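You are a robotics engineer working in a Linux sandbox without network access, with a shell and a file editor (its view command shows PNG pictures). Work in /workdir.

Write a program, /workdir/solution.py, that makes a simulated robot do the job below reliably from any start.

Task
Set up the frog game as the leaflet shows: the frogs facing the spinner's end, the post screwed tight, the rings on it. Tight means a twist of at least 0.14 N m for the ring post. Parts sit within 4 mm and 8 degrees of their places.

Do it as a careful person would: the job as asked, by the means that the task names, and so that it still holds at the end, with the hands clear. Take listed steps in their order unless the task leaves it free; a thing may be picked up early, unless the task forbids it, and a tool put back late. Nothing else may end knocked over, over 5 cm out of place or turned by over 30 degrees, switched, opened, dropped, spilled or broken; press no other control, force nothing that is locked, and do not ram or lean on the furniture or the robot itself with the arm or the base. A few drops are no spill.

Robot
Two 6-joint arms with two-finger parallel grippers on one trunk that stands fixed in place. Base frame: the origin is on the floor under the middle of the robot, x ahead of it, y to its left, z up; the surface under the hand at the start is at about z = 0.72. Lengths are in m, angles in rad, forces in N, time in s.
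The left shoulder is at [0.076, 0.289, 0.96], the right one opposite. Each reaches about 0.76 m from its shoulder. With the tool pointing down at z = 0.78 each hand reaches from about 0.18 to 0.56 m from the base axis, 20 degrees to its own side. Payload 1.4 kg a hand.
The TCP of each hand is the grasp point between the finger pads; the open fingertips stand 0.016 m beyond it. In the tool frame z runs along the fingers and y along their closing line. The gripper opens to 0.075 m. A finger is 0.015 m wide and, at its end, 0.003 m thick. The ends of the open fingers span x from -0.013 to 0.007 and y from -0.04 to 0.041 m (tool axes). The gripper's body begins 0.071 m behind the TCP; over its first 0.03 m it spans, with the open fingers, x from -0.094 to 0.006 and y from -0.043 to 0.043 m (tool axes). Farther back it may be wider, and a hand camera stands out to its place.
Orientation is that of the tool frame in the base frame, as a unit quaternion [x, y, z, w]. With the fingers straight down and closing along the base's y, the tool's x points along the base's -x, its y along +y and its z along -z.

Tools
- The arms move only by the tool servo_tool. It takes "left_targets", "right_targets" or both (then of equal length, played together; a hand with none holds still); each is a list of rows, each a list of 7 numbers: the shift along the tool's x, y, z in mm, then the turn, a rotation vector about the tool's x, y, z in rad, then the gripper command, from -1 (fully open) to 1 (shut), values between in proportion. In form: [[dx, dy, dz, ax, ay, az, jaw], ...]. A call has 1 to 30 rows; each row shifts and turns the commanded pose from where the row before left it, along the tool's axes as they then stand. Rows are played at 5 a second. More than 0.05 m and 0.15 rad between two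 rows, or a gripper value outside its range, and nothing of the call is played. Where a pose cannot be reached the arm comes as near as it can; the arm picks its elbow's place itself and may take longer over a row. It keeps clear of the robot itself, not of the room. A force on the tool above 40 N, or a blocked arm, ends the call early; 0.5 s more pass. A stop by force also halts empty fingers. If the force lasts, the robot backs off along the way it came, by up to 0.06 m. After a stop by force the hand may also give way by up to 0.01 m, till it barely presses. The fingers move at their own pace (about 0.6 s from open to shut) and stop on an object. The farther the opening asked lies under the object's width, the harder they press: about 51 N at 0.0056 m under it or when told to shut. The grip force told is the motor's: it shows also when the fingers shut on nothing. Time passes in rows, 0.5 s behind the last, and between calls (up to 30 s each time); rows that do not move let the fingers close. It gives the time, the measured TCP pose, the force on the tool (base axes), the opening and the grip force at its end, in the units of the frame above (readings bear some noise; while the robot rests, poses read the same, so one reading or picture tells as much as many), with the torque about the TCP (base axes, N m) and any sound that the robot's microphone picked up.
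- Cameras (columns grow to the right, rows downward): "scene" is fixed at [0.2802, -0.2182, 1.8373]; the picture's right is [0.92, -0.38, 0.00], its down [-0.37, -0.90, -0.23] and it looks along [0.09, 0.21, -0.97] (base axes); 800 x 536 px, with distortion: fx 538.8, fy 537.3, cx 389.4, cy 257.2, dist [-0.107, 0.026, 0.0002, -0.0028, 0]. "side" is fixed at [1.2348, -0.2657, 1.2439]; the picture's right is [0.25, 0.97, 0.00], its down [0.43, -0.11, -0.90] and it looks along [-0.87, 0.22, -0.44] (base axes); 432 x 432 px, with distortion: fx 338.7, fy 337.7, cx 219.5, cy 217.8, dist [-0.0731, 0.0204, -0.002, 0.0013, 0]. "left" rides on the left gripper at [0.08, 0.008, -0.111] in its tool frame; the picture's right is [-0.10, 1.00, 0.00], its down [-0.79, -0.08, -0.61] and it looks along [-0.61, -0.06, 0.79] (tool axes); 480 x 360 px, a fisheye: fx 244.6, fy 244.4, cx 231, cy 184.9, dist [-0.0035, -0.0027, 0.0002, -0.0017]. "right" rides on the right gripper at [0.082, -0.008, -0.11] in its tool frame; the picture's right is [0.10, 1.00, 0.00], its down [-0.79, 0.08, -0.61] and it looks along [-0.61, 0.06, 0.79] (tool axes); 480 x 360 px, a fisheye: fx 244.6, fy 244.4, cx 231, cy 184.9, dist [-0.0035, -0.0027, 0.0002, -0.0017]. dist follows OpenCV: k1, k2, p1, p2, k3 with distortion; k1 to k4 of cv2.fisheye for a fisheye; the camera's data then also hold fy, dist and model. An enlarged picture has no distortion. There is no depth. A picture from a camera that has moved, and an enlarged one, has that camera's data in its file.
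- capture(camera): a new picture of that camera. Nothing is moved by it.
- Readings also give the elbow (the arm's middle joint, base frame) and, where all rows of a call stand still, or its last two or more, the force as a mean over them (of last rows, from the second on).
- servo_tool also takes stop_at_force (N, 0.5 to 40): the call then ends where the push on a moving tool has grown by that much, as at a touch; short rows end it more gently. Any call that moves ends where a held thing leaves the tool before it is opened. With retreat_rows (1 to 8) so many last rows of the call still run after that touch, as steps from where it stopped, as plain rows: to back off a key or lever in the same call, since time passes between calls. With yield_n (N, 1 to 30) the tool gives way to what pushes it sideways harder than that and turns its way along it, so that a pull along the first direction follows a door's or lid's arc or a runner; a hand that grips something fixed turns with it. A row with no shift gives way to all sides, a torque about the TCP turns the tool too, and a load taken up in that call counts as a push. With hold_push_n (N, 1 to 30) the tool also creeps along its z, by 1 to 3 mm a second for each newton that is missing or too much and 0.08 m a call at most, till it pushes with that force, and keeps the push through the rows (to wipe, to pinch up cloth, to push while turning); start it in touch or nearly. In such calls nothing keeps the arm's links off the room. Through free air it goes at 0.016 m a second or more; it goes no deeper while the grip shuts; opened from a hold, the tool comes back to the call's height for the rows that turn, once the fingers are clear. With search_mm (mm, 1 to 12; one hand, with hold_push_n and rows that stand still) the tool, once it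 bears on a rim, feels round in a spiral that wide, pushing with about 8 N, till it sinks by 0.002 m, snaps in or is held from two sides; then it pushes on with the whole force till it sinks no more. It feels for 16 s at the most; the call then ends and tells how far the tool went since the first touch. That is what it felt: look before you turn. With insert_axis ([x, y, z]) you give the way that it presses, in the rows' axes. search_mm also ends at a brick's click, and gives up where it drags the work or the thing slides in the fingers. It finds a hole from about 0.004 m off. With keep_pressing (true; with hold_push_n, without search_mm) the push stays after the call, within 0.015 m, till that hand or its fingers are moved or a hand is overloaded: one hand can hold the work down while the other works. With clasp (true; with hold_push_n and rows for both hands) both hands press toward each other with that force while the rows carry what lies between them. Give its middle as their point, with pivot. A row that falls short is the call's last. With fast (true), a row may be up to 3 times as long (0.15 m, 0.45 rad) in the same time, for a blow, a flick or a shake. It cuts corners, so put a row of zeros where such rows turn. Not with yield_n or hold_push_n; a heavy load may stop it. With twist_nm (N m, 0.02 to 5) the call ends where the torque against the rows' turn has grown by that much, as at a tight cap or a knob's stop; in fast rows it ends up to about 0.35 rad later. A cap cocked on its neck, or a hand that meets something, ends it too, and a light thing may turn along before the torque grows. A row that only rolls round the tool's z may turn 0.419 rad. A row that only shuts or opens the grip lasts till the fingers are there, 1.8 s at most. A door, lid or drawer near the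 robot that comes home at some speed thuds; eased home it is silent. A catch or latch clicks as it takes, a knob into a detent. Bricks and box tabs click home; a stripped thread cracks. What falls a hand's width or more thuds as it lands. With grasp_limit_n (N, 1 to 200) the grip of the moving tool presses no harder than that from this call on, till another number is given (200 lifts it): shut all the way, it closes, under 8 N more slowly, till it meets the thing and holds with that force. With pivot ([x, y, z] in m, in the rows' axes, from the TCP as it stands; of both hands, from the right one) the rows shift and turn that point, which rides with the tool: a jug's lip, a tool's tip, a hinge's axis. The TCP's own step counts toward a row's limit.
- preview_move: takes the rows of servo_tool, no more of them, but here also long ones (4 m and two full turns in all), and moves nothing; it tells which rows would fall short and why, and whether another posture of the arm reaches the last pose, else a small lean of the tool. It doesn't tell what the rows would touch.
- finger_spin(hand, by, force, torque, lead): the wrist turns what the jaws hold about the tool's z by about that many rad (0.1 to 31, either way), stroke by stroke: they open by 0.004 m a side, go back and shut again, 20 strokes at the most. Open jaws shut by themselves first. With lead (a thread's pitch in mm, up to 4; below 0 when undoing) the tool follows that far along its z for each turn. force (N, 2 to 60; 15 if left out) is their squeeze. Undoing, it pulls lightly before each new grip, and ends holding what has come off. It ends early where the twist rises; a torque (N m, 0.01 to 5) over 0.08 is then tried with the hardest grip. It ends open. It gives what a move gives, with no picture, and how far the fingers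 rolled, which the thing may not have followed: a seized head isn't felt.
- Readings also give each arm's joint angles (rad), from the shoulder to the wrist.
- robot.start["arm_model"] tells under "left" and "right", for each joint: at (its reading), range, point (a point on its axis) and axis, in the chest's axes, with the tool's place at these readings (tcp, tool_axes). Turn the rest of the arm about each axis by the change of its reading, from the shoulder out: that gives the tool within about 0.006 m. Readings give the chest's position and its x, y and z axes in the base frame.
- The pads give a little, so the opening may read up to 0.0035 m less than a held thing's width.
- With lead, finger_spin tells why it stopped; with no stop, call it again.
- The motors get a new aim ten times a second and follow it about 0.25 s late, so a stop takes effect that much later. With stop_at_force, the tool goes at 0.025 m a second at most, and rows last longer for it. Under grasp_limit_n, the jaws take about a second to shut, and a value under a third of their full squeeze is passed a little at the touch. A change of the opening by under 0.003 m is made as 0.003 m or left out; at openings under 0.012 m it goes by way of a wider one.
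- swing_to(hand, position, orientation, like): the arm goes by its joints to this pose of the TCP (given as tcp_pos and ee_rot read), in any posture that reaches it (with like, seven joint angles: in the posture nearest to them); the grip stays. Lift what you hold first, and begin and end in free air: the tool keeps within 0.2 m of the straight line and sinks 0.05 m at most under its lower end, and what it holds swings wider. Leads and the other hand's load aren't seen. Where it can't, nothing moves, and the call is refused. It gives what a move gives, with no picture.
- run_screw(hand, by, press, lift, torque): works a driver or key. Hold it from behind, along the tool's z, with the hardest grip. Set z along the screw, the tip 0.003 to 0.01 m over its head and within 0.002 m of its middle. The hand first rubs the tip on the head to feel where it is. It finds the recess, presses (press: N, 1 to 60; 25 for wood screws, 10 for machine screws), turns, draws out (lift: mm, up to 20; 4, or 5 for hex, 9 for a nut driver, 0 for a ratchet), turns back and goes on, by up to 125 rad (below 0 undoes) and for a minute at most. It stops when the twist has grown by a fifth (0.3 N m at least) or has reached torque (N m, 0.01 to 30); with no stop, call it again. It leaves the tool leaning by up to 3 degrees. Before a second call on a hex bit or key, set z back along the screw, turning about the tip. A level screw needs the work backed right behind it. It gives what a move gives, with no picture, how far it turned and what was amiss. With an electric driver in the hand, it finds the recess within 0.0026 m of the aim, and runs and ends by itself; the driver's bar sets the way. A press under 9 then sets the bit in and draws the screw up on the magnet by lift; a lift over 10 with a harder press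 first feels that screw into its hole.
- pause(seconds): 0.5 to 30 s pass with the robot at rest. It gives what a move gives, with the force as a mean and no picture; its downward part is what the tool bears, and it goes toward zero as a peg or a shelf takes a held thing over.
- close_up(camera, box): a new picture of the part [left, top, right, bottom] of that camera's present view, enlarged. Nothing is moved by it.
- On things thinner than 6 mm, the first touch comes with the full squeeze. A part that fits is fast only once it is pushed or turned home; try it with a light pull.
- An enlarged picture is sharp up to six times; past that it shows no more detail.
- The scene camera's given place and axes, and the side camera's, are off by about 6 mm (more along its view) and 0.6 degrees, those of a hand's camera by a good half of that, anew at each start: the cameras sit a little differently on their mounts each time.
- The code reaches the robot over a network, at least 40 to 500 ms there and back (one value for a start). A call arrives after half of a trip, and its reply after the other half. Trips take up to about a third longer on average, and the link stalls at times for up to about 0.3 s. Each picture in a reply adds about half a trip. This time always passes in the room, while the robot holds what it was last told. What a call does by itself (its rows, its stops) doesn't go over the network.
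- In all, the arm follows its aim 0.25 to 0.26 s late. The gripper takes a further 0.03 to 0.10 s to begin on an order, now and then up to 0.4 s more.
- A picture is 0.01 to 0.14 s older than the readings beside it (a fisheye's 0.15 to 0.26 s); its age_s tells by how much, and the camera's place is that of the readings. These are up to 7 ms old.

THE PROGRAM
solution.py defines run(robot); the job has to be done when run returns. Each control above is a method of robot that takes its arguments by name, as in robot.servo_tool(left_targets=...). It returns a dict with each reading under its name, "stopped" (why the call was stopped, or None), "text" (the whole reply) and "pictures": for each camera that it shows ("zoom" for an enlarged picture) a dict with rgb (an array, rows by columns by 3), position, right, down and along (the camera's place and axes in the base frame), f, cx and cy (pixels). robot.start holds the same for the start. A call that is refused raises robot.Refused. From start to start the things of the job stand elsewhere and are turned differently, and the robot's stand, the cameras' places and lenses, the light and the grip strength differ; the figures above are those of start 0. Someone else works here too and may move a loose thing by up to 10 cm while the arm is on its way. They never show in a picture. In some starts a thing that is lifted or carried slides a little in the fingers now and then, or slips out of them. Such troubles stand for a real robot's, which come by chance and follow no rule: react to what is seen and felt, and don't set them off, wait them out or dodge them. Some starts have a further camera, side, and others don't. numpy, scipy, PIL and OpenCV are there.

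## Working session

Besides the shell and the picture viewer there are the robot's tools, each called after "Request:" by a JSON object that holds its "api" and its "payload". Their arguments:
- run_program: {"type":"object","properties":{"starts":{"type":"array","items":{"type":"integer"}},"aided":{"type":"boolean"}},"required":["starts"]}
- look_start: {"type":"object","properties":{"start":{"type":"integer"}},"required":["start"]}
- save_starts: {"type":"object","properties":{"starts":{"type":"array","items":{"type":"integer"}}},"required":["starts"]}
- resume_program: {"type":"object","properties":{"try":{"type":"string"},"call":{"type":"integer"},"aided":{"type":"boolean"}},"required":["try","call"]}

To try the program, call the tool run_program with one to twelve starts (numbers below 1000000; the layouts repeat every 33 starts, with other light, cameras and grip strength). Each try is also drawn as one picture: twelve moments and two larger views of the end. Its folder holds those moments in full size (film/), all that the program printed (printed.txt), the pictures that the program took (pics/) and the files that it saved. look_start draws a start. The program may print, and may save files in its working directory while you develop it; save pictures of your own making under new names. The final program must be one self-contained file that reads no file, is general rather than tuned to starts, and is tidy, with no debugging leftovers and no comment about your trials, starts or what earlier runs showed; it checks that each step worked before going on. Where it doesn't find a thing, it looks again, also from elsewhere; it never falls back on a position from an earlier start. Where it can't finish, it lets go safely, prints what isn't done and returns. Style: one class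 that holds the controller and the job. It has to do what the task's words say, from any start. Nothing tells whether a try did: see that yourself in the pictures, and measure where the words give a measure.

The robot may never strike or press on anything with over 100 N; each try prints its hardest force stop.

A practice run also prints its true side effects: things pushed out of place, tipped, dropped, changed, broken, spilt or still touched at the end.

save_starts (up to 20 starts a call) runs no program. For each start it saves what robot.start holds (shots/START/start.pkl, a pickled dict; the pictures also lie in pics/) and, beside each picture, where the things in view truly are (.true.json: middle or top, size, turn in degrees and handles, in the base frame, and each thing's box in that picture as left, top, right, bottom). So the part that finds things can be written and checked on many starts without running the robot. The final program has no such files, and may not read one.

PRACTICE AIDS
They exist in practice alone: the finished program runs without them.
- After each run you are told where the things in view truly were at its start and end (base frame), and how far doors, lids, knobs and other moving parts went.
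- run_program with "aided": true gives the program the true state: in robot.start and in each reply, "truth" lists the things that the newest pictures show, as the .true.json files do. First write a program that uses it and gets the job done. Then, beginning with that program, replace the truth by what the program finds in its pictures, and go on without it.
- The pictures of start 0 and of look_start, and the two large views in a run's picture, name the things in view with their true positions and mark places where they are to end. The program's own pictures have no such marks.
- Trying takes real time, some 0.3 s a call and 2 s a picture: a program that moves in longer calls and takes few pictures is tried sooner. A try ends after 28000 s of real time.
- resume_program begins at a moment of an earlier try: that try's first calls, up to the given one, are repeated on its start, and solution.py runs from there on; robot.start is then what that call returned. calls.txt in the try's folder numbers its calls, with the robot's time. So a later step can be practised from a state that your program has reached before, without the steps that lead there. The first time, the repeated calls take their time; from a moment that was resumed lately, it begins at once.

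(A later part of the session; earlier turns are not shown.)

```bash
cd /workdir; cat src/h_handle.py
```

```text
    # ------------------------------------------------------------ planning

    def rate(self, arm, tools, openings, lift, maps):
        """What it costs to work at each tool pose, coming from lift above it; infinite where the arm cannot."""
        costs = np.full(len(tools), np.inf)
        good = np.flatnonzero(tools[:, 2, 2] < -0.1)
        room = np.minimum(self.joints(arm, tools[good])[1], self.joints(arm, shift(z=lift) @ tools[good])[1])
        good, room = good[room > 0.04], room[room > 0.04]
        for first in range(0, len(good), 500):
            some = good[first:first + 500]
            free = self.clearance(arm, tools[some], maps, openings[some]) > 0
            costs[some] = np.where(free[0], 2.0 * ~free[1] + 0.5 * ~free[2] + 0.2 / room[first:first + 500]
                                   + 2 * (1 + tools[some, 2, 2]), np.inf)
        return costs

    def rate_places(self, arm, kind, places, lift, maps, grips=slice(None), letting_go=False):
        """The cost of each grip (columns) at each place of a part (rows)."""
        openings = kind.widths[grips] + LET_GO if letting_go else kind.openings[grips]
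        tools = (np.asarray(places)[:, None] @ kind.grips[grips]).reshape(-1, 4, 4)
        return self.rate(arm, tools, np.tile(openings, len(places)), lift, maps).reshape(len(places), -1)

    def rate_step(self, step, maps):
        """The cost of a step for each arm, turn of the part and grip."""
        puts = np.full((2, len(step.kind.symmetry), len(step.kind.grips)), np.inf)
        goals = step.base.T @ step.place @ step.kind.symmetry
        for arm, put in zip(self.arms, puts):
            put[:, step.grips] = np.max([self.rate_places(arm, step.kind, goals @ S, step.lift, maps, step.grips, True)
                                         for S in step.sweep], axis=0)
        return puts

    def rate_picks(self, thing, maps):
        """The cost of taking a thing, for each arm and grip."""
        return np.array([self.rate_places(arm, thing.kind, [thing.T], HOVER, maps)[0] + thing.kind.costs
                         + thing.wear[arm.hand] + 0.3 * arm.parked for arm in self.arms])

    def plan(self, thing, step, clear_of=()):
        """The cheapest way to begin taking a thing to its place: straight there, or to a rest for a new grip.

        With clear_of, some reliefs, it is always to a rest where these are not in the way.
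        """
        kind, maps = thing.kind, self.maps([thing])
        picks, puts = self.rate_picks(thing, maps)[:, None], self.rate_step(step, maps)
        side, way, grip = np.unravel_index(np.argmin(picks + puts), puts.shape)
        best = Record(cost=np.inf if clear_of else (picks + puts).min(), thing=thing, arm=self.arms[side], grip=grip,
                      turn=kind.symmetry[way], rest=None)
        if best.cost > 7 and kind.name not in (*BOARDS, 'deck') and np.isfinite(picks).any():
            rests, down, up = self.rate_rests(thing, self.maps([thing], clear_of))
            up = up + np.where(kind.costs < ROUGH, kind.costs, np.inf)
            onward = (up + puts.min(1, keepdims=True)).min((0, 2))
            for _ in range(3 if len(rests) else 0):
                via = down + onward[:, None] + REGRIP
                if (picks + via).min() < best.cost:
                    side, way, grip = np.unravel_index(np.argmin(picks + via), via.shape)
                    best = Record(cost=(picks + via).min(), thing=thing, arm=self.arms[side], grip=grip, rest=rests[way])
                onward = (up + via.min(1, keepdims=True)).min((0, 2))
        return best

    def rate_rests(self, thing, maps):
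        """Poses in which to set a thing down, and for each arm, pose and grip the costs of that and of taking it up.

        A thing that has tipped over may also be laid as it lies, or be let go on an edge so that it rocks upright.
        """
        kind, spots = thing.kind, self.free_spots(thing, maps)
        tipped = bool(kind.falls and thing.T[2, 2] < 0.9)
        steady = kind.rests + [shift(z=-TABLE) @ thing.T] * tipped
        edges = [lying(kind.model, lean) for lean in (25 * X, -34 * X, 28 * Y, -28 * Y)] * tipped
        rests, table = [], []
        for rest in steady + edges:
            tools = rest @ kind.grips
            above = self.clearance(self.arms[0], shift(x=0.5, z=TABLE) @ tools, height_maps([]), kind.openings)[0] > 0
            grips = np.flatnonzero(above & (tools[:, 2, 2] < -0.1) & ((kind.costs < ROUGH) | (rest is kind.rests[0])))
            places = np.array([pose(spot) @ S @ shift(*-apply(rest, kind.middle)[:2]) @ rest
                               for spot in spots for S in turns(Z, 12)]).reshape(-1, 4, 4)
            costs = np.full((2, len(places), len(tools)), np.inf)
            for arm, cost in zip(self.arms, costs if spots else ()):
                cost[:, grips] = self.rate_places(arm, kind, places, HOVER, maps, grips)
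            rests.append(places)
            table.append(costs)
        return (np.concatenate(rests), np.concatenate(table, 1),
                np.concatenate(table[:len(steady)] + table[:1] * len(edges), 1))

    def free_spots(self, thing, maps):
        """Up to 10 roomy spots, well apart, on the part of the table where the kit was laid out."""
        taken = (maps[0] > TABLE + MM) | ~self.mat
        room = cv2.distanceTransform((~taken).astype(np.uint8), cv2.DIST_L2, 5) * CELL
        places = (np.indices(MAP_SIZE).transpose(1, 2, 0) + 0.5) * CELL + MAP_LOW
        worth = np.where(room > thing.kind.radius + 0.004, np.minimum(room, 0.07) + 0.1 - 0.1 * places[..., 0], 0)
        spots = []
        while len(spots) < 10 and worth.max() > 0:
            spot = places[np.unravel_index(np.argmax(worth), worth.shape)]
            worth[np.linalg.norm(places - spot, axis=2) < 0.05] = 0
            spots.append((*spot, TABLE))
        return spots

    def mark_mat(self):
        """Notes the area among the things as they were found: that much is surely table."""
        corners = np.concatenate([apply(thing.T, thing.kind.model.corners)[:, :2] for thing in self.standing()])
        self.mat = np.zeros(MAP_SIZE, np.uint8)
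        cv2.fillConvexPoly(self.mat, cv2.convexHull(((corners - MAP_LOW) / CELL).astype(np.int32)[:, ::-1].copy()), 1)
        self.mat = self.mat > 0

    # ------------------------------------------------------------ taking and setting down

    def reach_over(self, arm, T, lift):
        """A tool pose raised by lift, or by as much of it as the arm can."""
        tools = np.array([shift(z=z) @ T for z in np.linspace(lift, 0, 9)])
        return tools[np.argmax(self.joints(arm, tools)[1] > 0.03)]

    def grasp(self, arm, thing, index):
        """Looks at a thing from over one of its grips and shuts the hand on it; False if it lies otherwise than thought."""
        kind = thing.kind
        grip, width, opening = kind.grips[index], kind.widths[index], kind.openings[index]
        wear = self.wear_out(arm, thing, index)
        corners, skin, planned = apply(thing.T, kind.model.corners), apply(thing.T, kind.skin), thing.T @ grip
        lift = np.clip(corners[:, 2].max() + 0.012 - apply(planned, PAD * MM)[2], 0.03, 0.065)
        hover = self.reach_over(arm, planned, lift)
        wide = max(opening, 60 * MM)
        wide = wide if self.clearance(arm, hover[None], self.maps(), wide)[1] > 0 else opening
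        self.take_over(arm)
        blind = self.in_sight(skin, (hover @ arm.mount)[:3, 3], [thing]).mean() < 0.4
        aside = (blind or kind.face.any()) and self.go_and_see(skin, 0.21, [arm], [thing], face=thing.T[:3, :3] @ kind.face)
        if not aside:
            self.travel(arm, hover, wide)
        seen = self.insist(arm, self.shoot(arm, around(corners, 0.02)), thing, 0.014)
        self.update(thing, seen, grip[:3, 3])
        goal = seen @ grip
        moved = gap(planned, goal)
        if np.linalg.norm(moved[:3]) > 0.015 or np.linalg.norm(moved[3:]) > 0.15 or not np.isfinite(
                self.rate_places(arm, kind, [thing.T], 0.02, self.maps([thing]), [index])[0, 0]):
            thing.wear[arm.hand] = wear
            return False
        hover, rough = pose(Z * (hover - goal)[2, 3]) @ goal, kind.costs[index] >= ROUGH
        if aside:
            self.travel(arm, hover, opening)
            if not blind:
                goal = self.see_edge_on(arm, thing, seen) @ grip
        else:
            self.glide(arm, hover, speed=0.5, opening=opening)
        self.glide(arm, shift(z=-1.5 * MM * rough) @ goal, speed=0.4, free=not rough)
        self.settle(arm, goal, (3 if rough else 1.3) * MM)
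        self.note('at grip', index=index, closing=np.degrees(np.arctan2(grip[1, 1], grip[0, 1])), miss=gap(goal, self.tool(arm)) / ([MM] * 3 + [DEG] * 3))
        self.jaws(arm, 0.0)
        self.note('shut', width=arm.width / MM, force=self.reply[arm.hand + '_grip_force'], miss=gap(goal, self.tool(arm)) / ([MM] * 3 + [DEG] * 3))
        if not (4 * MM if rough else width - 4 * MM) < arm.width < width + 2 * MM:
            self.jaws(arm, opening)
            self.glide(arm, hover, speed=0.5)
            return False
        thing.wear[arm.hand], arm.index, arm.source = wear, index, thing.T
        arm.grip = arm.taken = inverse(nudge(grip, gap(goal, self.tool(arm)) * (1, 0, 1, 0, 1, 0)))
        arm.held, arm.idle_bias, arm.held_width, arm.aim, arm.origin = thing, arm.bias, width, arm.q, goal
        arm.least_width, arm.unsure, arm.failures = EMPTY if rough else max(arm.width - 3 * MM, EMPTY), False, 0
        return True

    def see_edge_on(self, arm, board, T):
        """The pose T of a board, corrected across its thickness by a look along it."""
        model, screens = board.kind.model, self.screens(arm, [board])
        view = self.shoot(arm, around(apply(T, model.corners), 0.02))
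        fit = max((refine(view, model, U, U, spread((0.7, 3, 0.7), (0.7, 0.3, 1)), screens, (6, 4, 2.5, 1.4, 0.8))
                   for U in (T @ shift(y=y * MM) for y in range(-6, 7, 3))), key=lambda fit: fit.support)
        self.note('edge-on', view, model, fit, screens, off=gap(T, fit.T) / ([MM] * 3 + [DEG] * 3))
        return fit.T if fit.support > board.kind.known and fit.count > 25 else T

    def wear_out(self, arm, thing, index):
        """Makes a grip, and those like it, dearer for the next plan; gives the wear as it was before."""
        grips, wear = thing.kind.grips, thing.wear[arm.hand]
        apart = np.linalg.norm((grips - grips[index])[:, :3] * (1, 1, 1, 20), axis=(1, 2))
        thing.wear[arm.hand] = wear + 2 * np.exp(-apart ** 2 / 0.2)
        return wear

    def lift(self, arm):
        arm.held.placed, arm.held.rack, arm.held.relief = False, None, None
        self.glide(arm, self.reach_over(arm, self.tool(arm), 0.06), speed=0.25)

    def in_hand(self, arm, shifts, turns):
        """Information on the held thing's pose, from how far it may shift and turn about the pads (tool axes)."""
        slopes = np.eye(6)
        slopes[:3, 3:] = np.cross(np.eye(3), apply(inverse(arm.taken), PAD * MM)).T
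        slopes = np.kron(np.eye(2), arm.taken[:3, :3]) @ slopes
        return slopes.T @ spread(shifts, turns) @ slopes

    def see_held(self, arm, view):
        """Corrects the pose of the held thing in the hand, by much only if it has clearly slid; gives how well it fits."""
        kind, tool, screens = arm.held.kind, self.tool(arm), self.screens(arm, self.things)
        T = tool @ arm.taken
        fit, slid = [refine(view, kind.model, T, T, trust, screens, blurs) for trust, blurs in (
            (self.in_hand(arm, (1.2, 0.4, 1.5), (0.4, 0.5, 0.4)), (4, 2.5, 1.5, 0.8)),
            (self.in_hand(arm, (4, 0.4, 4), (0.5, 4, 0.5)), (12, 8, 5, 3, 2, 1.3, 0.8)))]
        doubt = 0.035 + 0.6 * np.linalg.norm(gap(T, slid.T)[3:])
        if slid.support > max(fit.support + doubt, 0.45) and not kind.face.any():
            fit, arm.taken = slid, inverse(tool) @ slid.T
        self.note('held ' + kind.name, view, kind.model, fit, screens, off=gap(T, fit.T) / ([MM] * 3 + [DEG] * 3), slid=fit is slid)
        if fit.support > 0.45:
            arm.grip = inverse(tool) @ fit.T
        arm.held.T = tool @ arm.grip
        return fit.support

    def watch(self, arm, step, goal):
        """Has the other arm see from the side how a part sits in this hand, over its place; gives whether it did."""
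        kind, tool = arm.held.kind, self.tool(arm)
        T = tool @ arm.grip
        other = self.go_and_see(apply(T, kind.skin), 0.28, [other for other in self.arms if other is not arm],
                                face=tool[:3, 1], beside=arm)
        if other:
            view = self.shoot(other, around(apply(goal, kind.model.corners), max(0.05, 0.1 - kind.radius)))
            tool = self.see_base(other, view, step.base) @ step.place @ inverse(goal) @ tool
            T, trust = tool @ arm.grip, self.in_hand(arm, (12, 0.5, 12), (0.5, 8, 0.5))
            guesses = [tool @ at(*PAD) @ spin(Y * angle * DEG) @ at(*-PAD) @ arm.grip for angle in range(-16, 17, 4)]
            screens, reach = self.screens(other, [arm.held]), 0.012 / pixel_size(view, T[:3, 3])
            fits = [refine(view, kind.model, slide(view, kind.model, U, reach, 3, screens)[1], U, trust, screens,
                           (6, 4, 2.5, 1.4, 0.8)) for U in guesses]
            fit = max(fits, key=lambda fit: fit.support * (fit.share > 0.35))
            self.note('watch', view, kind.model, fit, screens, off=gap(T, fit.T) / ([MM] * 3 + [DEG] * 3))
            self.park(other)
            if fit.support > 0.62 and fit.share > 0.35:
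                arm.grip = arm.taken = inverse(tool) @ fit.T
                return True
        return False

    def let_go(self, arm, T):
        """Opens the hand round a thing that now rests at T, and rises clear of it."""
        thing, arm.held, arm.bias = arm.held, None, arm.idle_bias
        thing.T = T
        self.relax(arm, min(arm.held_width + LET_GO, OPEN))
        lift = apply(T, thing.kind.model.corners)[:, 2].max() + 0.015 - apply(self.tool(arm), PAD * MM)[2]
        arm.aim = arm.q
        self.glide(arm, self.reach_over(arm, self.tool(arm), np.clip(lift, 0.03, 0.07)), speed=0.4)

    def set_down(self, arm, T):
        """Stands the held thing on the table at T."""
        kind = arm.held.kind
        self.travel(arm, shift(z=0.02) @ T @ inverse(arm.grip))
        self.see_held(arm, self.shoot(arm, around(apply(self.tool(arm) @ arm.grip, kind.model.corners), 0.015)))
        self.glide(arm, shift(z=0.006) @ T @ inverse(arm.grip), speed=0.3)
        self.press(arm, (T, np.zeros(6), 2), (T, wrench(-1.5 * T[2, :3], kind.middle), 2))
        self.let_go(arm, resting(kind, self.tool(arm) @ arm.grip))

    def put_back(self, arm):
        """Lowers the held thing, however it hangs, at the spot that it came from, and lets it go."""
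        thing, T = arm.held, arm.origin @ arm.grip
        arm.least_width, arm.grip = EMPTY, inverse(arm.origin) @ shift(z=-0.03) @ T
        self.travel(arm, self.reach_over(arm, arm.origin, 0.05))
< truncated lines 242-285 >
...rd(cost=cost, arm=self.arms[side], grip=grip, point=point, way=length * S[:3, 0])
        return None if best.way is None else best

    def drag(self, arm, point, way):
        """Slides the held tray by a point of it, pulling just as hard as that takes."""
        start, length = resting(self.tray.kind, self.tool(arm) @ arm.grip), np.linalg.norm(way)
        pull, gone, T = 4 * unit(way), 0.0, start
        while gone < length - MM and np.linalg.norm(pull) < 22:
            goal = dragged(start, point, unit(way) * min(gone + 5 * MM, length + 2 * MM))
            goal = turned(goal, [wrap(heading(T) - heading(goal)) / DEG], point)[0]
            self.press(arm, (goal, wrench(pull @ goal[:3, :3], point), 2))
            T = self.tool(arm) @ arm.grip
            pull = pull + 160 * (apply(goal, point) - apply(T, point)) * (1, 1, 0)
            gone = (apply(T, point) - apply(start, point)) @ unit(way)
            self.note('drag', pull=pull, gone=gone / MM, off=gap(start, T) / ([MM] * 3 + [DEG] * 3))
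        self.press(arm, (resting(self.tray.kind, T), np.zeros(6), 4))
        self.let_go(arm, resting(self.tray.kind, self.tool(arm) @ arm.grip))

    # ------------------------------------------------------------ putting parts in

    def aim_at(self, arm, step, over):
        """Looks at the held part and at its place, and brings it to over(place); gives the place as this arm sees it."""
        kind = arm.held.kind
        goal = step.base.T @ step.place
        for again in range(3):
            held = apply(self.tool(arm) @ arm.grip, kind.model.corners)
            view = self.shoot(arm, np.r_[held, around(apply(goal, kind.model.corners), max(0.03, 0.1 - kind.radius))])
            taken, support = arm.taken, self.see_held(arm, view)
            seen = self.see_base(arm, view, step.base)
            self.update(step.base, seen, step.place[:3, 3])
            goal = seen @ step.place
            doubt = (support < 0.56 or step.tries > (1 if kind.face.any() else 2)
                     or (kind.name == 'leg' and arm.taken is not taken))
            watched = doubt and not again and kind.name in ENTRIES and self.watch(arm, step, goal)
            if support < 0.4 and not (watched or again) and kind.name in SMALL_PARTS and step.tries < 3:
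                arm.unsure = True
                raise RuntimeError(f'the {kind.name} is not seen in the hand as it was taken')
            tool = over(goal) @ inverse(arm.grip)
            way = np.linalg.norm((tool - self.tool(arm))[:2, 3])
            self.glide(arm, tool, speed=0.4)
            if way < 5 * MM:
                break
        self.settle(arm, tool, 1.5 * MM)
        return goal

    def jiggle(self, arm, T, down, stir):
        """Bears lightly on the held part at T and stirs it ever harder, so that it finds its seat."""
        sizes, angles = np.r_[np.linspace(0.3, 1, 26), 0.5, 0], np.arange(28) * np.pi / 4
        self.press(arm, *[(T, wrench(np.r_[size * np.multiply(stir, (np.cos(angle), np.sin(angle))), -down]), 1)
                          for size, angle in zip(sizes, angles)])

    def insert(self, arm, step):
        """Puts the held part into its socket: it lands on one corner, slides till that is caught, and comes upright."""
        kind = arm.held.kind
        depth, half, lean, skew = ENTRIES[kind.name]
        depth, half = depth * MM, np.array(half) * MM
        inset = np.array((3.5, 2.5) if kind.face.any() else (4.2, 4.2)) * MM

        def entering(place, sides, height, short=0.0, shares=(1, 1, 1)):
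            corner, angles = np.r_[sides * half, 0], np.r_[sides * lean, sides.prod() * skew] * shares * DEG
            tilt = spin(Z * angles[2]) @ spin(Y * angles[0]) @ spin(-X * angles[1])
            return place @ pose(corner + np.r_[-short * sides * inset, height]) @ tilt @ pose(-corner)

        goal = step.base.T @ step.place
        ways = np.array(list(itertools.product((1, -1), repeat=2)))
        tools = np.array([entering(goal, sides, depth, 1) @ inverse(arm.grip) for sides in ways])
        costs = self.rate(arm, tools, np.full(4, arm.width), 0.01, self.maps())
        for k, sides in enumerate(ways):
            give = self.give(arm, tools[k], apply(goal, np.r_[sides * half, 0])) @ goal[:3, :2] @ (sides * (1, 0.5))
            costs[k] += 3 * unit(give)[2]
        sides = ways[np.argsort(costs)[(step.tries - 1) % max(1, np.isfinite(costs).sum())]]
        self.travel(arm, entering(goal, sides, depth + 0.015, 1) @ inverse(arm.grip))
        goal = self.aim_at(arm, step, lambda place: entering(place, sides, depth + 0.003, 1))
        low, high, edge = np.r_[sides * half, 0], np.r_[sides * half * (-1, 1), 0], np.r_[sides * half * (0, 1), 0]
        along, across, rim = sides[0] * X, sides[1] * Y, depth - 4.5 * MM

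        def miss(corners):
            return apply(inverse(goal) @ self.tool(arm) @ arm.grip, corners) - corners

        def within(height):
            return miss([low, high])[:, 2].max() < height and np.abs(miss([low, high])[:, 1]).max() < 7 * MM

        def tell(tag):
            T = inverse(goal) @ self.tool(arm) @ arm.grip
            self.note(f'{tag:8}', low=(apply(T, low) - low) / MM * np.r_[sides, 1], high=(apply(T, high) - high) / MM * np.r_[sides, 1],
                      rot=turn_of(T) / DEG, sides=sides)
        tell('over')
        self.press(arm, (entering(goal, sides, rim, 1), np.zeros(6), 4))
        tell('landed')
        inward = 3 * along + 0.8 * across if kind.face.any() else 2.5 * (along + across)
        self.press(arm, (entering(goal, sides, rim, -0.3), wrench(0.3 * inward - 1.6 * Z, low), 4),
                   (entering(goal, sides, rim, -0.5), wrench(inward - 1.8 * Z, low), 4))
        tell('corner')
        beyond = 0.5
        for _ in range(2 if kind.name == 'leg' else 0):
            if miss(low)[2] > rim:
                beyond = beyond + np.clip(0.6 - sides * miss(low)[:2] / inset, 0, 0.7)
                self.press(arm, (entering(goal, sides, rim, -beyond), wrench(inward - 1.5 * Z, low), 4))
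                tell('further')
        self.press(arm, (entering(goal, sides, rim, -0.5, (0, 1, 1)), wrench(0.8 * inward, low) + wrench(-2.8 * Z, edge), 5))
        tell('level')
        self.press(arm, (entering(goal, sides, rim, 0, (0, 1, 0)), wrench(0.5 * along + 2 * across - 2.5 * Z, edge), 5))
        tell('edge')
        self.press(arm, (entering(goal, sides, rim, 0, 0), wrench(0.3 * along + across - 2.5 * Z, edge), 6))
        tell('upright')
        if within(max(depth - 3.5 * MM, 3.5 * MM)):
            self.press(arm, (goal, wrench(-2.5 * Z), int(depth / 0.006) + 1))
            tell('home')
            if not within(min(0.4 * depth, 4 * MM)):
                self.jiggle(arm, goal, 2.5, (1.3, 1.3))
                tell('jiggled')
            if within(max(0.42 * depth, 3.2 * MM)):
                return True
        self.relax(arm)
        self.glide(arm, shift(z=depth + 0.01) @ goal @ inverse(arm.grip), speed=0.3)
        return False

    def lower(self, arm, step):
        """Lowers the held part straight onto its pegs, stud or forks, and stirs it till it sinks."""
        kind = arm.held.kind
        mouth, force, stir = LOWERINGS[kind.name]
        mouth, stir = mouth * MM, np.array(stir) * min(0.85 + 0.15 * step.tries, 1.6)
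        goal = step.base.T @ step.place
        self.travel(arm, shift(z=mouth + 0.012) @ goal @ inverse(arm.grip))
        goal = self.aim_at(arm, step, lambda place: shift(z=mouth + 0.004) @ place)

        def height():
            return apply(inverse(goal) @ self.tool(arm) @ arm.grip, kind.middle)[2] - kind.middle[2]

        def tell(tag):
            self.note(f'{tag:8}', off=gap(goal, self.tool(arm) @ arm.grip) / ([MM] * 3 + [DEG] * 3))
        tell('over')
        self.press(arm, (goal @ shift(z=mouth - 0.005), np.zeros(6), 4), (goal @ shift(z=mouth / 3), wrench(-force / 2 * Z), 3))
        tell('landed')
        if height() > 0.55 * mouth:
            self.jiggle(arm, goal @ shift(z=0.7 * mouth), force, stir)
            tell('jiggled')
        self.press(arm, (goal, wrench(-1.5 * force * Z), 3))
        tell('home')
        home = height() < 0.5 * mouth
        if not home:
            self.relax(arm)
            self.glide(arm, shift(z=mouth + 0.01) @ goal @ inverse(arm.grip), speed=0.3)
        return home

    # ------------------------------------------------------------ screwing

    def run_down(self, arm, twists):
        """Turns the held post clockwise by its shaft till it sits and the fingers slip; notes each stroke's twist."""
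        seat = upright(self.tool(arm) @ arm.grip)
        angles, opening, rest = np.arange(-22, 23) * 0.1, arm.held_width + LET_GO, np.zeros(6)
        tools = np.array([seat @ spin(-Z * angle) @ inverse(arm.grip) for angle in angles])
        costs = self.rate(arm, tools, np.full(len(tools), opening), 0.005, self.maps())
        stops = np.r_[angles[0], angles[(costs > max(2, costs[22] + 1)) | np.isinf(costs)], angles[-1]]
        last = max(stops[stops > 0].min() - 0.1, 0.5)
        first = max(stops[stops < 0].max() + 0.1, last - 2.4)
        angle, total, slips, least = 0.0, 0.0, 0, 0 if twists else 15
        while True:
            self.press(arm, (seat @ spin(-Z * angle), wrench(-2 * Z), 2),
                       (seat @ spin(-Z * last), rest, int((last - angle) / 0.14) + 1))
            twists.append(arm.twist)
            total, angle = total + last - angle, first
            slips += total > least and arm.twist > np.median(twists[:8]) + SNUG
            self.note('stroke', total=total, M=arm.twist, first=first, last=last)
            if slips > 1 or total > least + 9:
                return
            self.jaws(arm, opening)
            self.press(arm, *[(seat @ spin(-Z * first), rest, rows) for rows in (int((last - first) / 0.14) + 1, 1)])
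            self.learn(arm)
            self.jaws(arm, 0.0)

    def grasp_post(self, post, grips, sweep):
        """Takes the post on its stud by one of these grips, with room to turn by sweep; gives the arm."""
        for _ in range(4):
            places, maps = [post.T @ spin(-Z * angle) for angle in np.linspace(0, sweep, 3)], self.maps([post])
            costs = np.array([self.rate_places(arm, post.kind, places, HOVER, maps, grips).max(0) + arm.parked
                              + (2 * post.kind.costs + post.wear[arm.hand])[grips] for arm in self.arms])
            side, index = np.unravel_index(np.argmin(costs), costs.shape)
            if np.isfinite(costs.min()) and self.grasp(self.arms[side], post, grips[index]):
                return self.arms[side]
        raise RuntimeError('the post could not be taken on its stud')

    def find_turn(self, arm, post):
        """Sees how the foot of the post is turned."""
        view = self.shoot(arm, around(apply(post.T, post.kind.model.corners), 0.01))
        fit = hunt(view, post.kind.model, turned(post.T, range(0, 60, 10)), 0.008, spread(2, (0.5, 0.5, 10)),
                   self.screens(arm, [post]), 10)
        self.note('turn', view, post.kind.model, fit, yaw=np.degrees(heading(fit.T)) % 60)
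        post.T = pose(post.T[:3, 3], upright(fit.T)[:3, :3])

    def tighten(self, arm, twist):
        """Turns the post, held by its foot, in small steps till this twist is felt; gives whether it was."""
        seat = self.tool(arm) @ arm.grip
        for angle in np.arange(1, 11) * 0.02:
            self.press(arm, (seat @ spin(-Z * angle), np.zeros(6), 1))
            self.note('tighten', angle=angle, M=arm.twist, w=arm.width / MM)
            if arm.twist > twist:
                return True
        return False

    def screw_on(self, step):
        """Screws the post, which stands on its stud, down and then tight; gives whether it got tight."""
        post = step.part
        arm = self.holder() or self.grasp_post(post, step.grips, STROKE)
        post.placed = True
        self.run_down(arm, step.twists)
        self.let_go(arm, step.base.T @ step.place)
        self.find_turn(arm, post)
        arm = self.grasp_post(post, np.flatnonzero(post.kind.widths == POST_FOOT * MM), 0.2)
        tight = self.tighten(arm, np.median(step.twists[:8]) + TIGHT)
        self.let_go(arm, post.T)
        return tight

    def lower_ring(self, arm, step):
        """Takes the held ring, which is on the post, as far down as there is room for the hand."""
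        goal = step.base.T @ step.place
        heights = np.arange(0, (step.seat - step.place)[2, 3], -2 * MM)
        tools = np.array([shift(z=z) @ goal @ inverse(arm.grip) for z in heights])
        costs = self.rate(arm, tools, np.full(len(tools), arm.held_width + LET_GO), 0.0, self.maps())
        lowest = max(np.argmax(np.r_[costs, np.inf] > costs[0] + 1.5) - 1, 0)
        self.note('ring', down=heights[lowest] / MM, left=(heights[lowest] - heights[-1]) / MM)
        self.press(arm, (shift(z=heights[lowest]) @ goal, np.zeros(6), 2 + lowest // 3))

    def inspect(self, arm, thing, step):
        """Looks whether a part that was let go sits at its place; else notes where it is, or that it is lost."""
        kind, eyes = thing.kind, []
        corners, skin = apply(thing.T, kind.model.corners), apply(thing.T, kind.skin)
        for again in range(3):
            if again or kind.face.any():
                self.go_and_see(skin, 0.21, [arm], [thing], eyes, thing.T[:3, :3] @ kind.face)
            view = self.shoot(arm, np.r_[corners, around(thing.T[:3, 3], 0.06)])
            eyes.append(view.camera[:3, 3])
            seat, screens = self.see_base(arm, view, step.base, sure=False) @ step.seat, self.screens(arm, [thing])
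            seats = [seat @ S for S in turns(X, 24)[:6 if kind.name == 'spinner' else 1]]
            home = max((refine(view, kind.model, T, T, in_frame(spread((1.5, 1.5, 0.8), (0.5, 0.5, 1)), T), screens,
                               (6, 4, 2.5, 1.4, 0.8)) for T in seats), key=lambda fit: fit.support)
            guesses = [shift(z=share * step.depth) @ home.T for share in (0.5, 1)]
            other = max((hunt(view, kind.model, [T], 0.01, spread(3, 4), screens, level=False) for T in guesses),
                        key=lambda fit: fit.support)
            fit = other if other.support > home.support + 0.04 else home
            off = np.abs(apply(fit.T, kind.feet) - apply(seat, kind.feet)).max(0)
            astray = off[2] > 0.55 * step.depth or off[:2].max() > 6 * MM
            self.note('inspect', view, kind.model, home, screens, off=gap(seat, home.T) / ([MM] * 3 + [DEG] * 3))
            self.note('  other', view, kind.model, other, screens, off=gap(seat, other.T) / ([MM] * 3 + [DEG] * 3), z=off / MM, astray=astray)
            if fit.support > kind.known and not astray:
                return True
            if fit.support > kind.known and again and not self.overlaps(kind, fit.T, [thing]):
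                thing.T = fit.T
                return False
        thing.lost = True
        return False
```

```bash
cd /workdir; cat src/e_kinds.py; cat src/i_job.py
```

```text
# ---------------------------------------------------------------- kinds of parts: symmetry, rests and grips

ROUGH = 5.0       # the cost of a rough grip, which is above that of all others
POST_FOOT = 25.6  # the mean width of the post's six-sided foot in mm


def turns(axis, count):
    return [spin(axis * 2 * np.pi * k / count) for k in range(count)]


def grips(place, closing, width, tilts, down=-Z, floor=None, cost=0.0, spare=16, depth=PAD[2]):
    """Tool poses that pinch a part at place (mm), tilted about the closing line by degrees toward the camera.

    With floor, the lowest corner of the fingertips is put at that height. spare is the extra opening.
    """
    found = []
    for y, tilt in itertools.product((closing, -closing), tilts):
        axes = np.array([np.cross(y, down), y, down]).T @ turn(-Y * tilt * DEG)
        at = np.asarray(place, float) - axes[:, 2] * depth
        if floor is not None:
            at[2] = floor - (TIP_CORNERS @ axes[2]).min()
        found.append((pose(at * MM, axes), width * MM, min(width + spare, 75) * MM, cost))
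    return found


def rough_grips(model, rest, floors):
    """Pinches from any side at a resting part, which then settles between the pads: good for fetching it only."""
    corners = apply(rest, model.corners) / MM
    middle = (corners.min(0) + corners.max(0)) / 2
    widths = [(S[:3, 0], 2 * np.abs((corners - middle) @ S[:3, 0]).max()) for S in turns(Z, 24)[:12]]
    return [(inverse(rest) @ T, *more) for closing, width in widths if width < 64 for k, floor in enumerate(floors)
            for T, *more in grips(middle, closing, width, (2, 10, 18, 26, *range(32, 61, 4)), floor=floor,
                                  cost=ROUGH + k, spare=12)]


def outside(model, points):
    """How far points lie outside a model's solids, at the least."""
    return np.maximum.reduceat(points @ model.planes[:, :3].T + model.planes[:, 3], model.starts, axis=1).min(1)


def lying(model, vector):
    """The pose of a model that is turned by a vector in degrees and then laid on the level z = 0."""
    R = turn(vector * DEG)
    lows = [middle @ R[2] - np.linalg.norm(R[2] @ axes) for middle, axes, _ in model.eggs]
    return pose(-Z * min([*lows, *model.corners @ R[2]]), R)


def make_kind(name, model, stuff, holds=(), symmetry=(np.eye(4),), rests=None, falls=(), known=0.6, floors=()):
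    """A kind of part. It may be set down in its rests; once it has fallen, it may also lie turned by one of falls.

    Grips in which the hand would run into the part itself are left out.
    """
    hands = [hand_points(hand) for hand in HANDS]
    rests = rests or [shift(z=-model.low[2])]
    holds = [hold for hold in holds if not any(
        np.any(outside(model, apply(hold[0], hand.points + hand.opening * hold[1]))
               < np.where(hand.opening.any(1), -0.8 * MM, 4 * MM)) for hand in hands)]
    holds += rough_grips(model, rests[0], floors)
    columns = [np.array(column) for column in zip(*holds)] or [()] * 4
    middle = (model.low + model.high) / 2
    skin = np.r_[model.corners, model.rows[:, :3]]
    skin = skin[np.unique(np.round(skin / (np.ptp(skin, axis=0).max() / 14)), axis=0, return_index=True)[1]]
    sole = model.corners[model.corners[:, 2] < model.low[2] + MM]
    feet = {'spinner': model.corners * X, 'ring': sole * Z}.get(name, sole)
    return Record(name=name, model=model, stuff=stuff, symmetry=np.array(symmetry), rests=rests, middle=middle,
                  falls=[lying(model, fall) for fall in falls], skin=skin, feet=feet, known=known, face=Y * (name in BOARDS),
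                  radius=np.linalg.norm((model.corners - middle)[:, :2], axis=1).max(),
                  grips=columns[0], widths=columns[1], openings=columns[2], costs=columns[3])


def alike(kind, A, B):
    """Whether a part is turned the same way at two poses, but for its symmetry."""
    return np.einsum('kij,ij->k', (A @ kind.symmetry)[:, :3, :3], B[:3, :3]).max() > 2.99


def resting(kind, T, floor=TABLE, view=None):
    """The pose near T in which a part rests on a level floor; with a view, on the same line of sight."""
    rests = kind.rests + kind.falls
    ups = np.array([rest[2, :3] for rest in rests])
    downs = (T @ kind.symmetry)[:, 2, :3]
    k, r = np.unravel_index(np.argmax(downs @ ups.T), (len(downs), len(ups)))
    level = spin(Z * heading(T @ kind.symmetry[k] @ inverse(rests[r]))) @ rests[r]
    middle = apply(level, kind.middle)
    place = np.r_[apply(T, kind.middle)[:2], floor + middle[2]]
    return pose((on_level(view, apply(T, kind.middle), place[2]) if view else place) - middle) @ level


def dragged(T, point, way):
    """Where the tray at T goes when one of its points is dragged some way over the table."""
    for _ in range(2):
        place = apply(T, point)
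        lever = (place - T[:3, 3]) * (1, 1, 0)
        T = pose(place + way / 2) @ spin(np.cross(lever, way / 2) / (lever @ lever + 0.13 ** 2)) @ pose(-place) @ T
    return T


def make_kinds():
    tilts, steep = range(-30, 81, 8), [s * tilt for s in (1, -1) for tilt in (*range(40, 71, 6), *range(80, 151, 14))]
    tops = {'divider': [(x, 34) for x in range(-75, 76, 25)],
            'side board': [(-52, 30), (-30, 38), (-5, 47), (20, 57), (45, 63)],
            'back board': [(s * x, z) for s in (1, -1) for x, z in ((10, 102), (40, 97), (62, 88), (73, 72))]}
    kinds = [make_kind(name, shape(board_pieces(name)), BOARDS[name][1],
                       [g for x, z in places for g in grips((x, 0, z), Y, 6, tilts, cost=(x / 90) ** 2)],
                       turns(Z, 1 if name == 'side board' else 2)) for name, places in tops.items()]
    for name, width, depth in (('large frog', 44, 50), ('small frog', 30, 34)):
        kinds.append(make_kind(name, frog_shape(width, depth), 'brass',
                               grips((0, width / 5, 0), X, width, tilts, floor=6.8, depth=6)
                               + grips((0, 0, 0), Y, depth, tilts, floor=6, cost=1.5)
                               + grips((0, width / 6, 12), X, width, steep, cost=3)
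                               + grips((0, -width / 5, 6), X, width, steep, cost=3.5, depth=11)
                               + grips((0, 0, 6), Y, depth, steep, cost=3, depth=11),
                               falls=(100 * Y, -100 * Y, 90 * X, -106 * X, -122 * X), floors=(6.8, 12 + width / 5)))
    kinds += [
        make_kind('leg', shape(leg_pieces()), 'wood',
                  [g for axis in (X, Y) for g in grips((0, 0, 56), axis, 18, tilts)]
                  + [g for axis in (X, Y) for z in (15, 40, 65) for g in grips((0, 0, z), axis, 18, steep, cost=3, spare=12)],
                  turns(Z, 4),
                  [np.eye(4), at(0, 0, 9) @ spin(Y * 90 * DEG)]),
        make_kind('spinner', spinner_shape(), 'steel', grips((0, 0, 0), X, 54, range(0, 360, 10), spare=14),
                  [a @ b for a in turns(X, 4) for b in turns(Z, 2)], known=0.5, floors=[3]),
        make_kind('ring', ring_shape(), 'brass',
                  [g for S in turns(Z, 24)[:12] for g in grips((0, 0, 0), S[:3, 0], 29, (*range(-24, 33, 8), 38, 43, 47, 50),
                                                              floor=0.8)],
                  turns(Z, 24)),
        make_kind('post', post_shape(), 'steel',
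                  [g for S in turns(Z, 24)[:12]
                   for z, cost, spare, depth in ((26, 0, 16, 12.5), (48, 0, 16, 12.5), (26, ROUGH, 9, 14.3))
                   for g in grips((0, 0, z), S[:3, 0], 12, range(-140, 141, 10), cost=cost, spare=spare, depth=depth)]
                  + [g for S in turns(Z, 24) for g in grips((0, 0, 31.5), Z, 63, [0], S[:3, 0], cost=2.5, depth=12.5)]
                  + [g for S, cost in zip(turns(Z, 12), (3, 4.9) * 3) for g in grips(
                      (0, 0, 0), S[:3, 0], POST_FOOT, (*range(-34, 3, 6), 33, 39, 45, 51), floor=5, cost=cost, spare=8)],
                  turns(Z, 6), [at(0, 0, 13.6) @ spin(Y * 97.5 * DEG), np.eye(4)], floors=[2.5]),
        make_kind('deck', deck_shape(), 'green', grips((0, -48, 11), X, 45, tilts)),
        make_kind('tray', tray_shape(), 'wood',
                  [g for x in (-116, 116) for y in (-48, 0, 48) for g in grips((x, y, 26), X, 8, tilts)]
                  + [g for x in (-66, 0, 66) for g in grips((x, -96, 26), Y, 8, tilts)], rests=[shift(z=2 * MM)]),
        make_kind('stand', stand_shape(), 'pale'),
        make_kind('rack', shape(rack_pieces()), 'pale'),
        make_kind('full rack', shape(rack_pieces() + [p for name, y in RACKED for p in board_pieces(name, y, 6)]), 'pale'),
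        make_kind('leg rack', shape(leg_rack_pieces()), 'pale', symmetry=turns(Z, 2)),
        make_kind('full leg rack', shape(leg_rack_pieces() + [p for x in LEG_SLOTS for p in leg_pieces(x, 5)]), 'pale')]
    return {kind.name: kind for kind in kinds}


def at(x, y, z, yaw=0):
    return pose(np.array([x, y, z]) * MM, turn(Z * yaw * DEG))


DECK = at(0, 0, 91)
SMALL_PARTS = ('post', 'large frog', 'small frog', 'spinner', 'ring')

# The leaflet's steps: the part, what it goes on, and its place there.
STEPS = ([('divider', 'tray', at(x, 0, 8, 90)) for x in (-32, 32)]
         + [('leg', 'tray', at(x, y, 8)) for x, y in CORNERS]
         + [('post', 'tray', at(*STUD)), ('deck', 'tray', DECK), ('large frog', 'deck', at(0, 36, 0))]
         + [('small frog', 'deck', at(x, 40, 0)) for x in (-60, 60)]
         + [('spinner', 'deck', at(0, -48, 18.4)), ('back board', 'deck', at(0, 85, 0))]
         + [('side board', 'deck', at(x, 0, 0, 90)) for x in (-103, 103)]
         + [('ring', 'tray', at(*STUD + Z * (13.4 + 9 * k))) for k in range(4)])

STROKE, REGRIP, EASY = 1.0, 2.5, 3.8
SNUG, TIGHT = 0.055, 0.22  # N m over the twist that is felt while the post runs free
HOVER, LET_GO = 35 * MM, 10 * MM

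# How a part enters its socket: the depth and half of its foot in mm, its lean along x and y and its skew in degrees.
ENTRIES = {'divider': (28, (91, 3), (1.6, 20), 0.7), 'back board': (20, (85, 3), (1.8, 20), 0.7),
           'side board': (12, (65, 3), (2.2, 20), 0.9), 'leg': (28, (9, 9), (9, 8), 0),
           'large frog': (6, (22, 25), (4, 3), 0), 'small frog': (6, (15, 17), (6, 4), 0)}

# How a part is lowered: the height in mm at which it meets its mate, the push in N, and the stir along x and y.
LOWERINGS = {'post': (11, 1.3, (1.3, 1.3)), 'deck': (15, 1.6, (1.6, 1.6)), 'spinner': (19, 0.7, (0.9, 0.4)),
             'ring': (16, 0.7, (0.7, 0.7))}


# ---------------------------------------------------------------- heights over the table

CELL = 2 * MM
MAP_LOW, MAP_SIZE = np.array([0.0, -0.8]), np.array([500, 800])
BERTHS = (2 * MM, 5 * MM, 11 * MM)


def relief(model, T):
    """The top of a model at T: the first map cell under it and the heights from there on."""
    corners = apply(T, model.corners)
    first = np.clip(((corners[:, :2].min(0) - MAP_LOW) / CELL).astype(int) - 1, 0, MAP_SIZE - 1)
    last = np.clip(((corners[:, :2].max(0) - MAP_LOW) / CELL).astype(int) + 2, first + 1, MAP_SIZE)
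    grid = np.stack(np.meshgrid(*map(np.arange, first, last), indexing='ij'), -1)
    back = inverse(T)
    feet = apply(back, np.c_[(grid.reshape(-1, 2) + 0.5) * CELL + MAP_LOW, np.zeros(grid.size // 2)])
    up = back[:3, 2]
    rate = model.planes[:, :3] @ up + 1e-9
    cut = -(feet @ model.planes[:, :3].T + model.planes[:, 3] - 0.3 * MM) / rate
    enter = np.maximum.reduceat(np.where(rate < 0, cut, 0), model.starts, axis=1)
    leave = np.minimum.reduceat(np.where(rate > 0, cut, 2), model.starts, axis=1)
    top = np.where(enter < leave, leave, 0).max(1)
    for middle, axes, _ in model.eggs:
        p, d = np.linalg.solve(axes, (feet - middle).T).T, np.linalg.solve(axes, up)
        root = (p @ d) ** 2 - (d @ d) * (np.sum(p * p, 1) - 1)
        top = np.maximum(top, np.where(root > 0, (np.sqrt(np.abs(root)) - p @ d) / (d @ d), 0))
    return first, top.reshape(grid.shape[:2]).astype(np.float32)


def height_maps(reliefs, floor=TABLE):
    """Heights of all things, widened by each of the BERTHS."""
    heights = np.full(MAP_SIZE, floor, np.float32)
    for (i, j), top in reliefs:
        part = heights[i:i + top.shape[0], j:j + top.shape[1]]
        np.maximum(part, top, out=part)
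    sizes = [2 * int(round(berth / CELL + 0.01)) + 1 for berth in BERTHS]
    return [cv2.dilate(heights, cv2.getStructuringElement(cv2.MORPH_ELLIPSE, (n, n))) for n in sizes]


def headroom(maps, points):
    """How far points lie over each of the height maps."""
    cells = np.clip(((points[..., :2] - MAP_LOW) / CELL).astype(int), 0, MAP_SIZE - 1)
    index = cells[..., 0] * MAP_SIZE[1] + cells[..., 1]
    return np.array([points[..., 2] - heights.ravel()[index] for heights in maps])


    # ------------------------------------------------------------ the job

    def make_step(self, name, base, place):
        """A step of the leaflet. The hand needs room at each pose of its sweep, and lift over that."""
        kind = self.kinds[name]
        depth = {**ENTRIES, **LOWERINGS}[name][0] * MM
        step = Record(kind=kind, base={'tray': self.tray, 'deck': self.deck}[base], place=place, seat=place, part=None,
                      depth=depth, lift=depth + 0.012, grips=np.flatnonzero(kind.costs < ROUGH), sweep=[np.eye(4)], tries=0)
        if name == 'post':
            step.grips = np.flatnonzero((kind.grips[:, 2, 2] < -0.999) & (kind.grips[:, 2, 3] > 0.05) & (kind.costs < ROUGH))
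            step.sweep, step.twists = [spin(-Z * angle) for angle in np.linspace(-0.1, STROKE, 4)], []
        if name == 'ring':
            step.place, step.depth = at(*STUD + Z * 47), 27 * MM
        if name == 'spinner':
            step.depth = 10 * MM
        return step

    def holder(self):
        return next((arm for arm in self.arms if arm.held), None)

    def loose(self, name):
        return [thing for thing in self.things if thing.kind.name == name and not thing.placed]

    def pick_up(self, plan):
        self.note('plan ' + plan.thing.kind.name, hand=plan.arm.hand, cost=plan.cost, rest=plan.rest is not None,
                  tilt=np.degrees(np.arccos(-(plan.thing.T @ plan.thing.kind.grips[plan.grip])[2, 2])), rough=plan.thing.kind.costs[plan.grip] >= ROUGH)
        arm = plan.arm
        if self.grasp(arm, plan.thing, plan.grip):
            arm.rest = plan.rest
            if plan.rest is None:
                arm.grip = arm.taken = arm.grip @ inverse(plan.turn)
            self.lift(arm)

    def take(self, step):
        """Picks up the part for a step that is easiest to get."""
        loose = self.loose(step.kind.name)
        if step.part and step.part.lost:
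            self.find_again(step.part)
        elif all(thing.lost for thing in loose):
            self.find_again(loose[0])
        loose = [step.part] if step.part and not step.part.lost else [thing for thing in loose if not thing.lost]
        if not loose:
            raise RuntimeError(f'no {step.kind.name} was found')
        plan = min((self.plan(thing, step) for thing in loose), key=lambda plan: plan.cost)
        if not np.isfinite(plan.cost):
            raise RuntimeError(f'no way was found to take the {step.kind.name} to its place')
        step.part = plan.thing
        self.pick_up(plan)

    def plan_rescue(self):
        """A plan to fetch a loose part that the game would shield once it stands; None if there is no such part."""
        game = [relief(self.kinds[name].model, self.tray.T @ (DECK @ place if base == 'deck' else place))
                for name, base, place in STEPS]
        for name in SMALL_PARTS[1:]:
            for thing in (thing for thing in self.loose(name) if not thing.lost):
                now, later = [self.rate_picks(thing, self.maps([thing], more)).min() for more in ((), game)]
                if later > now + 4:
                    plan = self.plan(thing, self.make_step(*next(row for row in STEPS if row[0] == name)), game)
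                    if np.isfinite(plan.cost):
                        return plan

    def clear_back(self):
        """Does what is next needed to fetch such parts; gives whether none is left."""
        arm = self.holder()
        plan = None if arm else self.plan_rescue()
        if arm:
            self.set_down(arm, arm.rest)
        elif plan:
            self.pick_up(plan)
        return not (arm or plan)

    def place_tray(self):
        """Drags the tray once, if the boards could not be put in well as it stands; gives whether it stands well."""
        if self.tray.lost:
            self.find_again(self.tray)
        pull = self.plan_drag()
        if pull:
            self.note('pull', hand=pull.arm.hand, point=pull.point / MM, way=pull.way / MM, cost=pull.cost)
        if pull and self.grasp(pull.arm, self.tray, pull.grip):
            self.drag(pull.arm, pull.point, pull.way)
            self.find_again(self.tray)
            self.note('dragged', moved=gap(self.home, self.tray.T) / ([MM] * 3 + [DEG] * 3))
        return pull is None

    def put(self, arm, step):
        """One try at putting the held part in its place; gives whether it was then seen there."""
        thing, name = arm.held, step.kind.name
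        step.tries += 1
        arm.failures += 1 if step.kind.face.any() or name == 'deck' else 2
        if not (self.insert if name in ENTRIES else self.lower)(arm, step):
            return False
        if name == 'post':
            return self.screw_on(step)
        if name == 'ring':
            self.lower_ring(arm, step)
        self.let_go(arm, step.base.T @ step.seat)
        thing.placed = self.inspect(arm, thing, step)
        return thing.placed

    def advance(self, step):
        """Does what a step needs next; gives whether the step is then done."""
        arm = self.holder()
        if step.base.lost:
            self.find_again(step.base)
        elif step.part and step.part.placed:
            if not step.part.lost:
                return self.screw_on(step)
            self.find_again(step.part)
        elif not arm:
            self.take(step)
        elif arm.rest is not None:
            self.set_down(arm, arm.rest)
        else:
            self.take_over(arm)
            return self.put(arm, step)
        return False

    def recover(self):
        """Lets go of what is fast on the game, notes what has left a hand, and puts back what is not held well."""
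        arm = self.holder()
        if arm and arm.held.placed:
            self.let_go(arm, arm.held.T)
        elif arm and arm.width < EMPTY:
            thing, arm.held, arm.bias = arm.held, None, arm.idle_bias
            thing.T, thing.lost = resting(thing.kind, self.tool(arm) @ arm.grip), True
        elif arm and (arm.unsure or self.slipped(arm) or arm.failures > 7):
            arm.unsure = True
            if arm.failures > 7:
                self.wear_out(arm, arm.held, arm.index)
            self.put_back(arm)

    def persist(self, action, *arguments):
        """Repeats an action till it reports that it is done, and gets over the troubles that come up."""
        troubles = []
        for _ in range(30):
            try:
                self.recover()
                if action(*arguments):
                    return
            except RuntimeError as trouble:
                troubles.append(str(trouble))
                self.note('TROUBLE ' + str(trouble))
                self.read(self.robot.pause(seconds=1))
                for arm in self.arms:
                    arm.failures += 3
                if len(troubles) > 8 or troubles.count(troubles[-1]) > 3:
                    raise
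        raise RuntimeError('many tries have failed')

    def complete(self, row):
        if not self.deck.placed:
            self.persist(self.clear_back)
        self.persist(self.advance, self.make_step(*row))

    def prepare(self):
        self.survey()
        focus = self.missing()[0].T[:2, 3]
        self.search_scene(focus)
        for arm in self.arms:
            self.calibrate(arm)
        self.search_by_hand(focus)
        self.mark_mat()

    def retire(self):
        """Frees the hands and takes them clear; gives whether they are."""
        if self.holder():
            self.put_back(self.holder())
        for arm in self.arms:
            self.park(arm)
        return True

    def run(self):
        left = list(STEPS)
        try:
            self.prepare()
            self.persist(self.place_tray)
            while left:
                self.complete(left[0])
                del left[0]
        except (RuntimeError, self.robot.Refused) as trouble:
            print(f'Stopped, as {trouble}. Not done:', ', '.join(name for name, _, _ in left))
        try:
            self.persist(self.retire)
        except (RuntimeError, self.robot.Refused) as trouble:
            print(f'The hands are not clear, as {trouble}.')


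def run(robot):
    FrogGame(robot).run()
```

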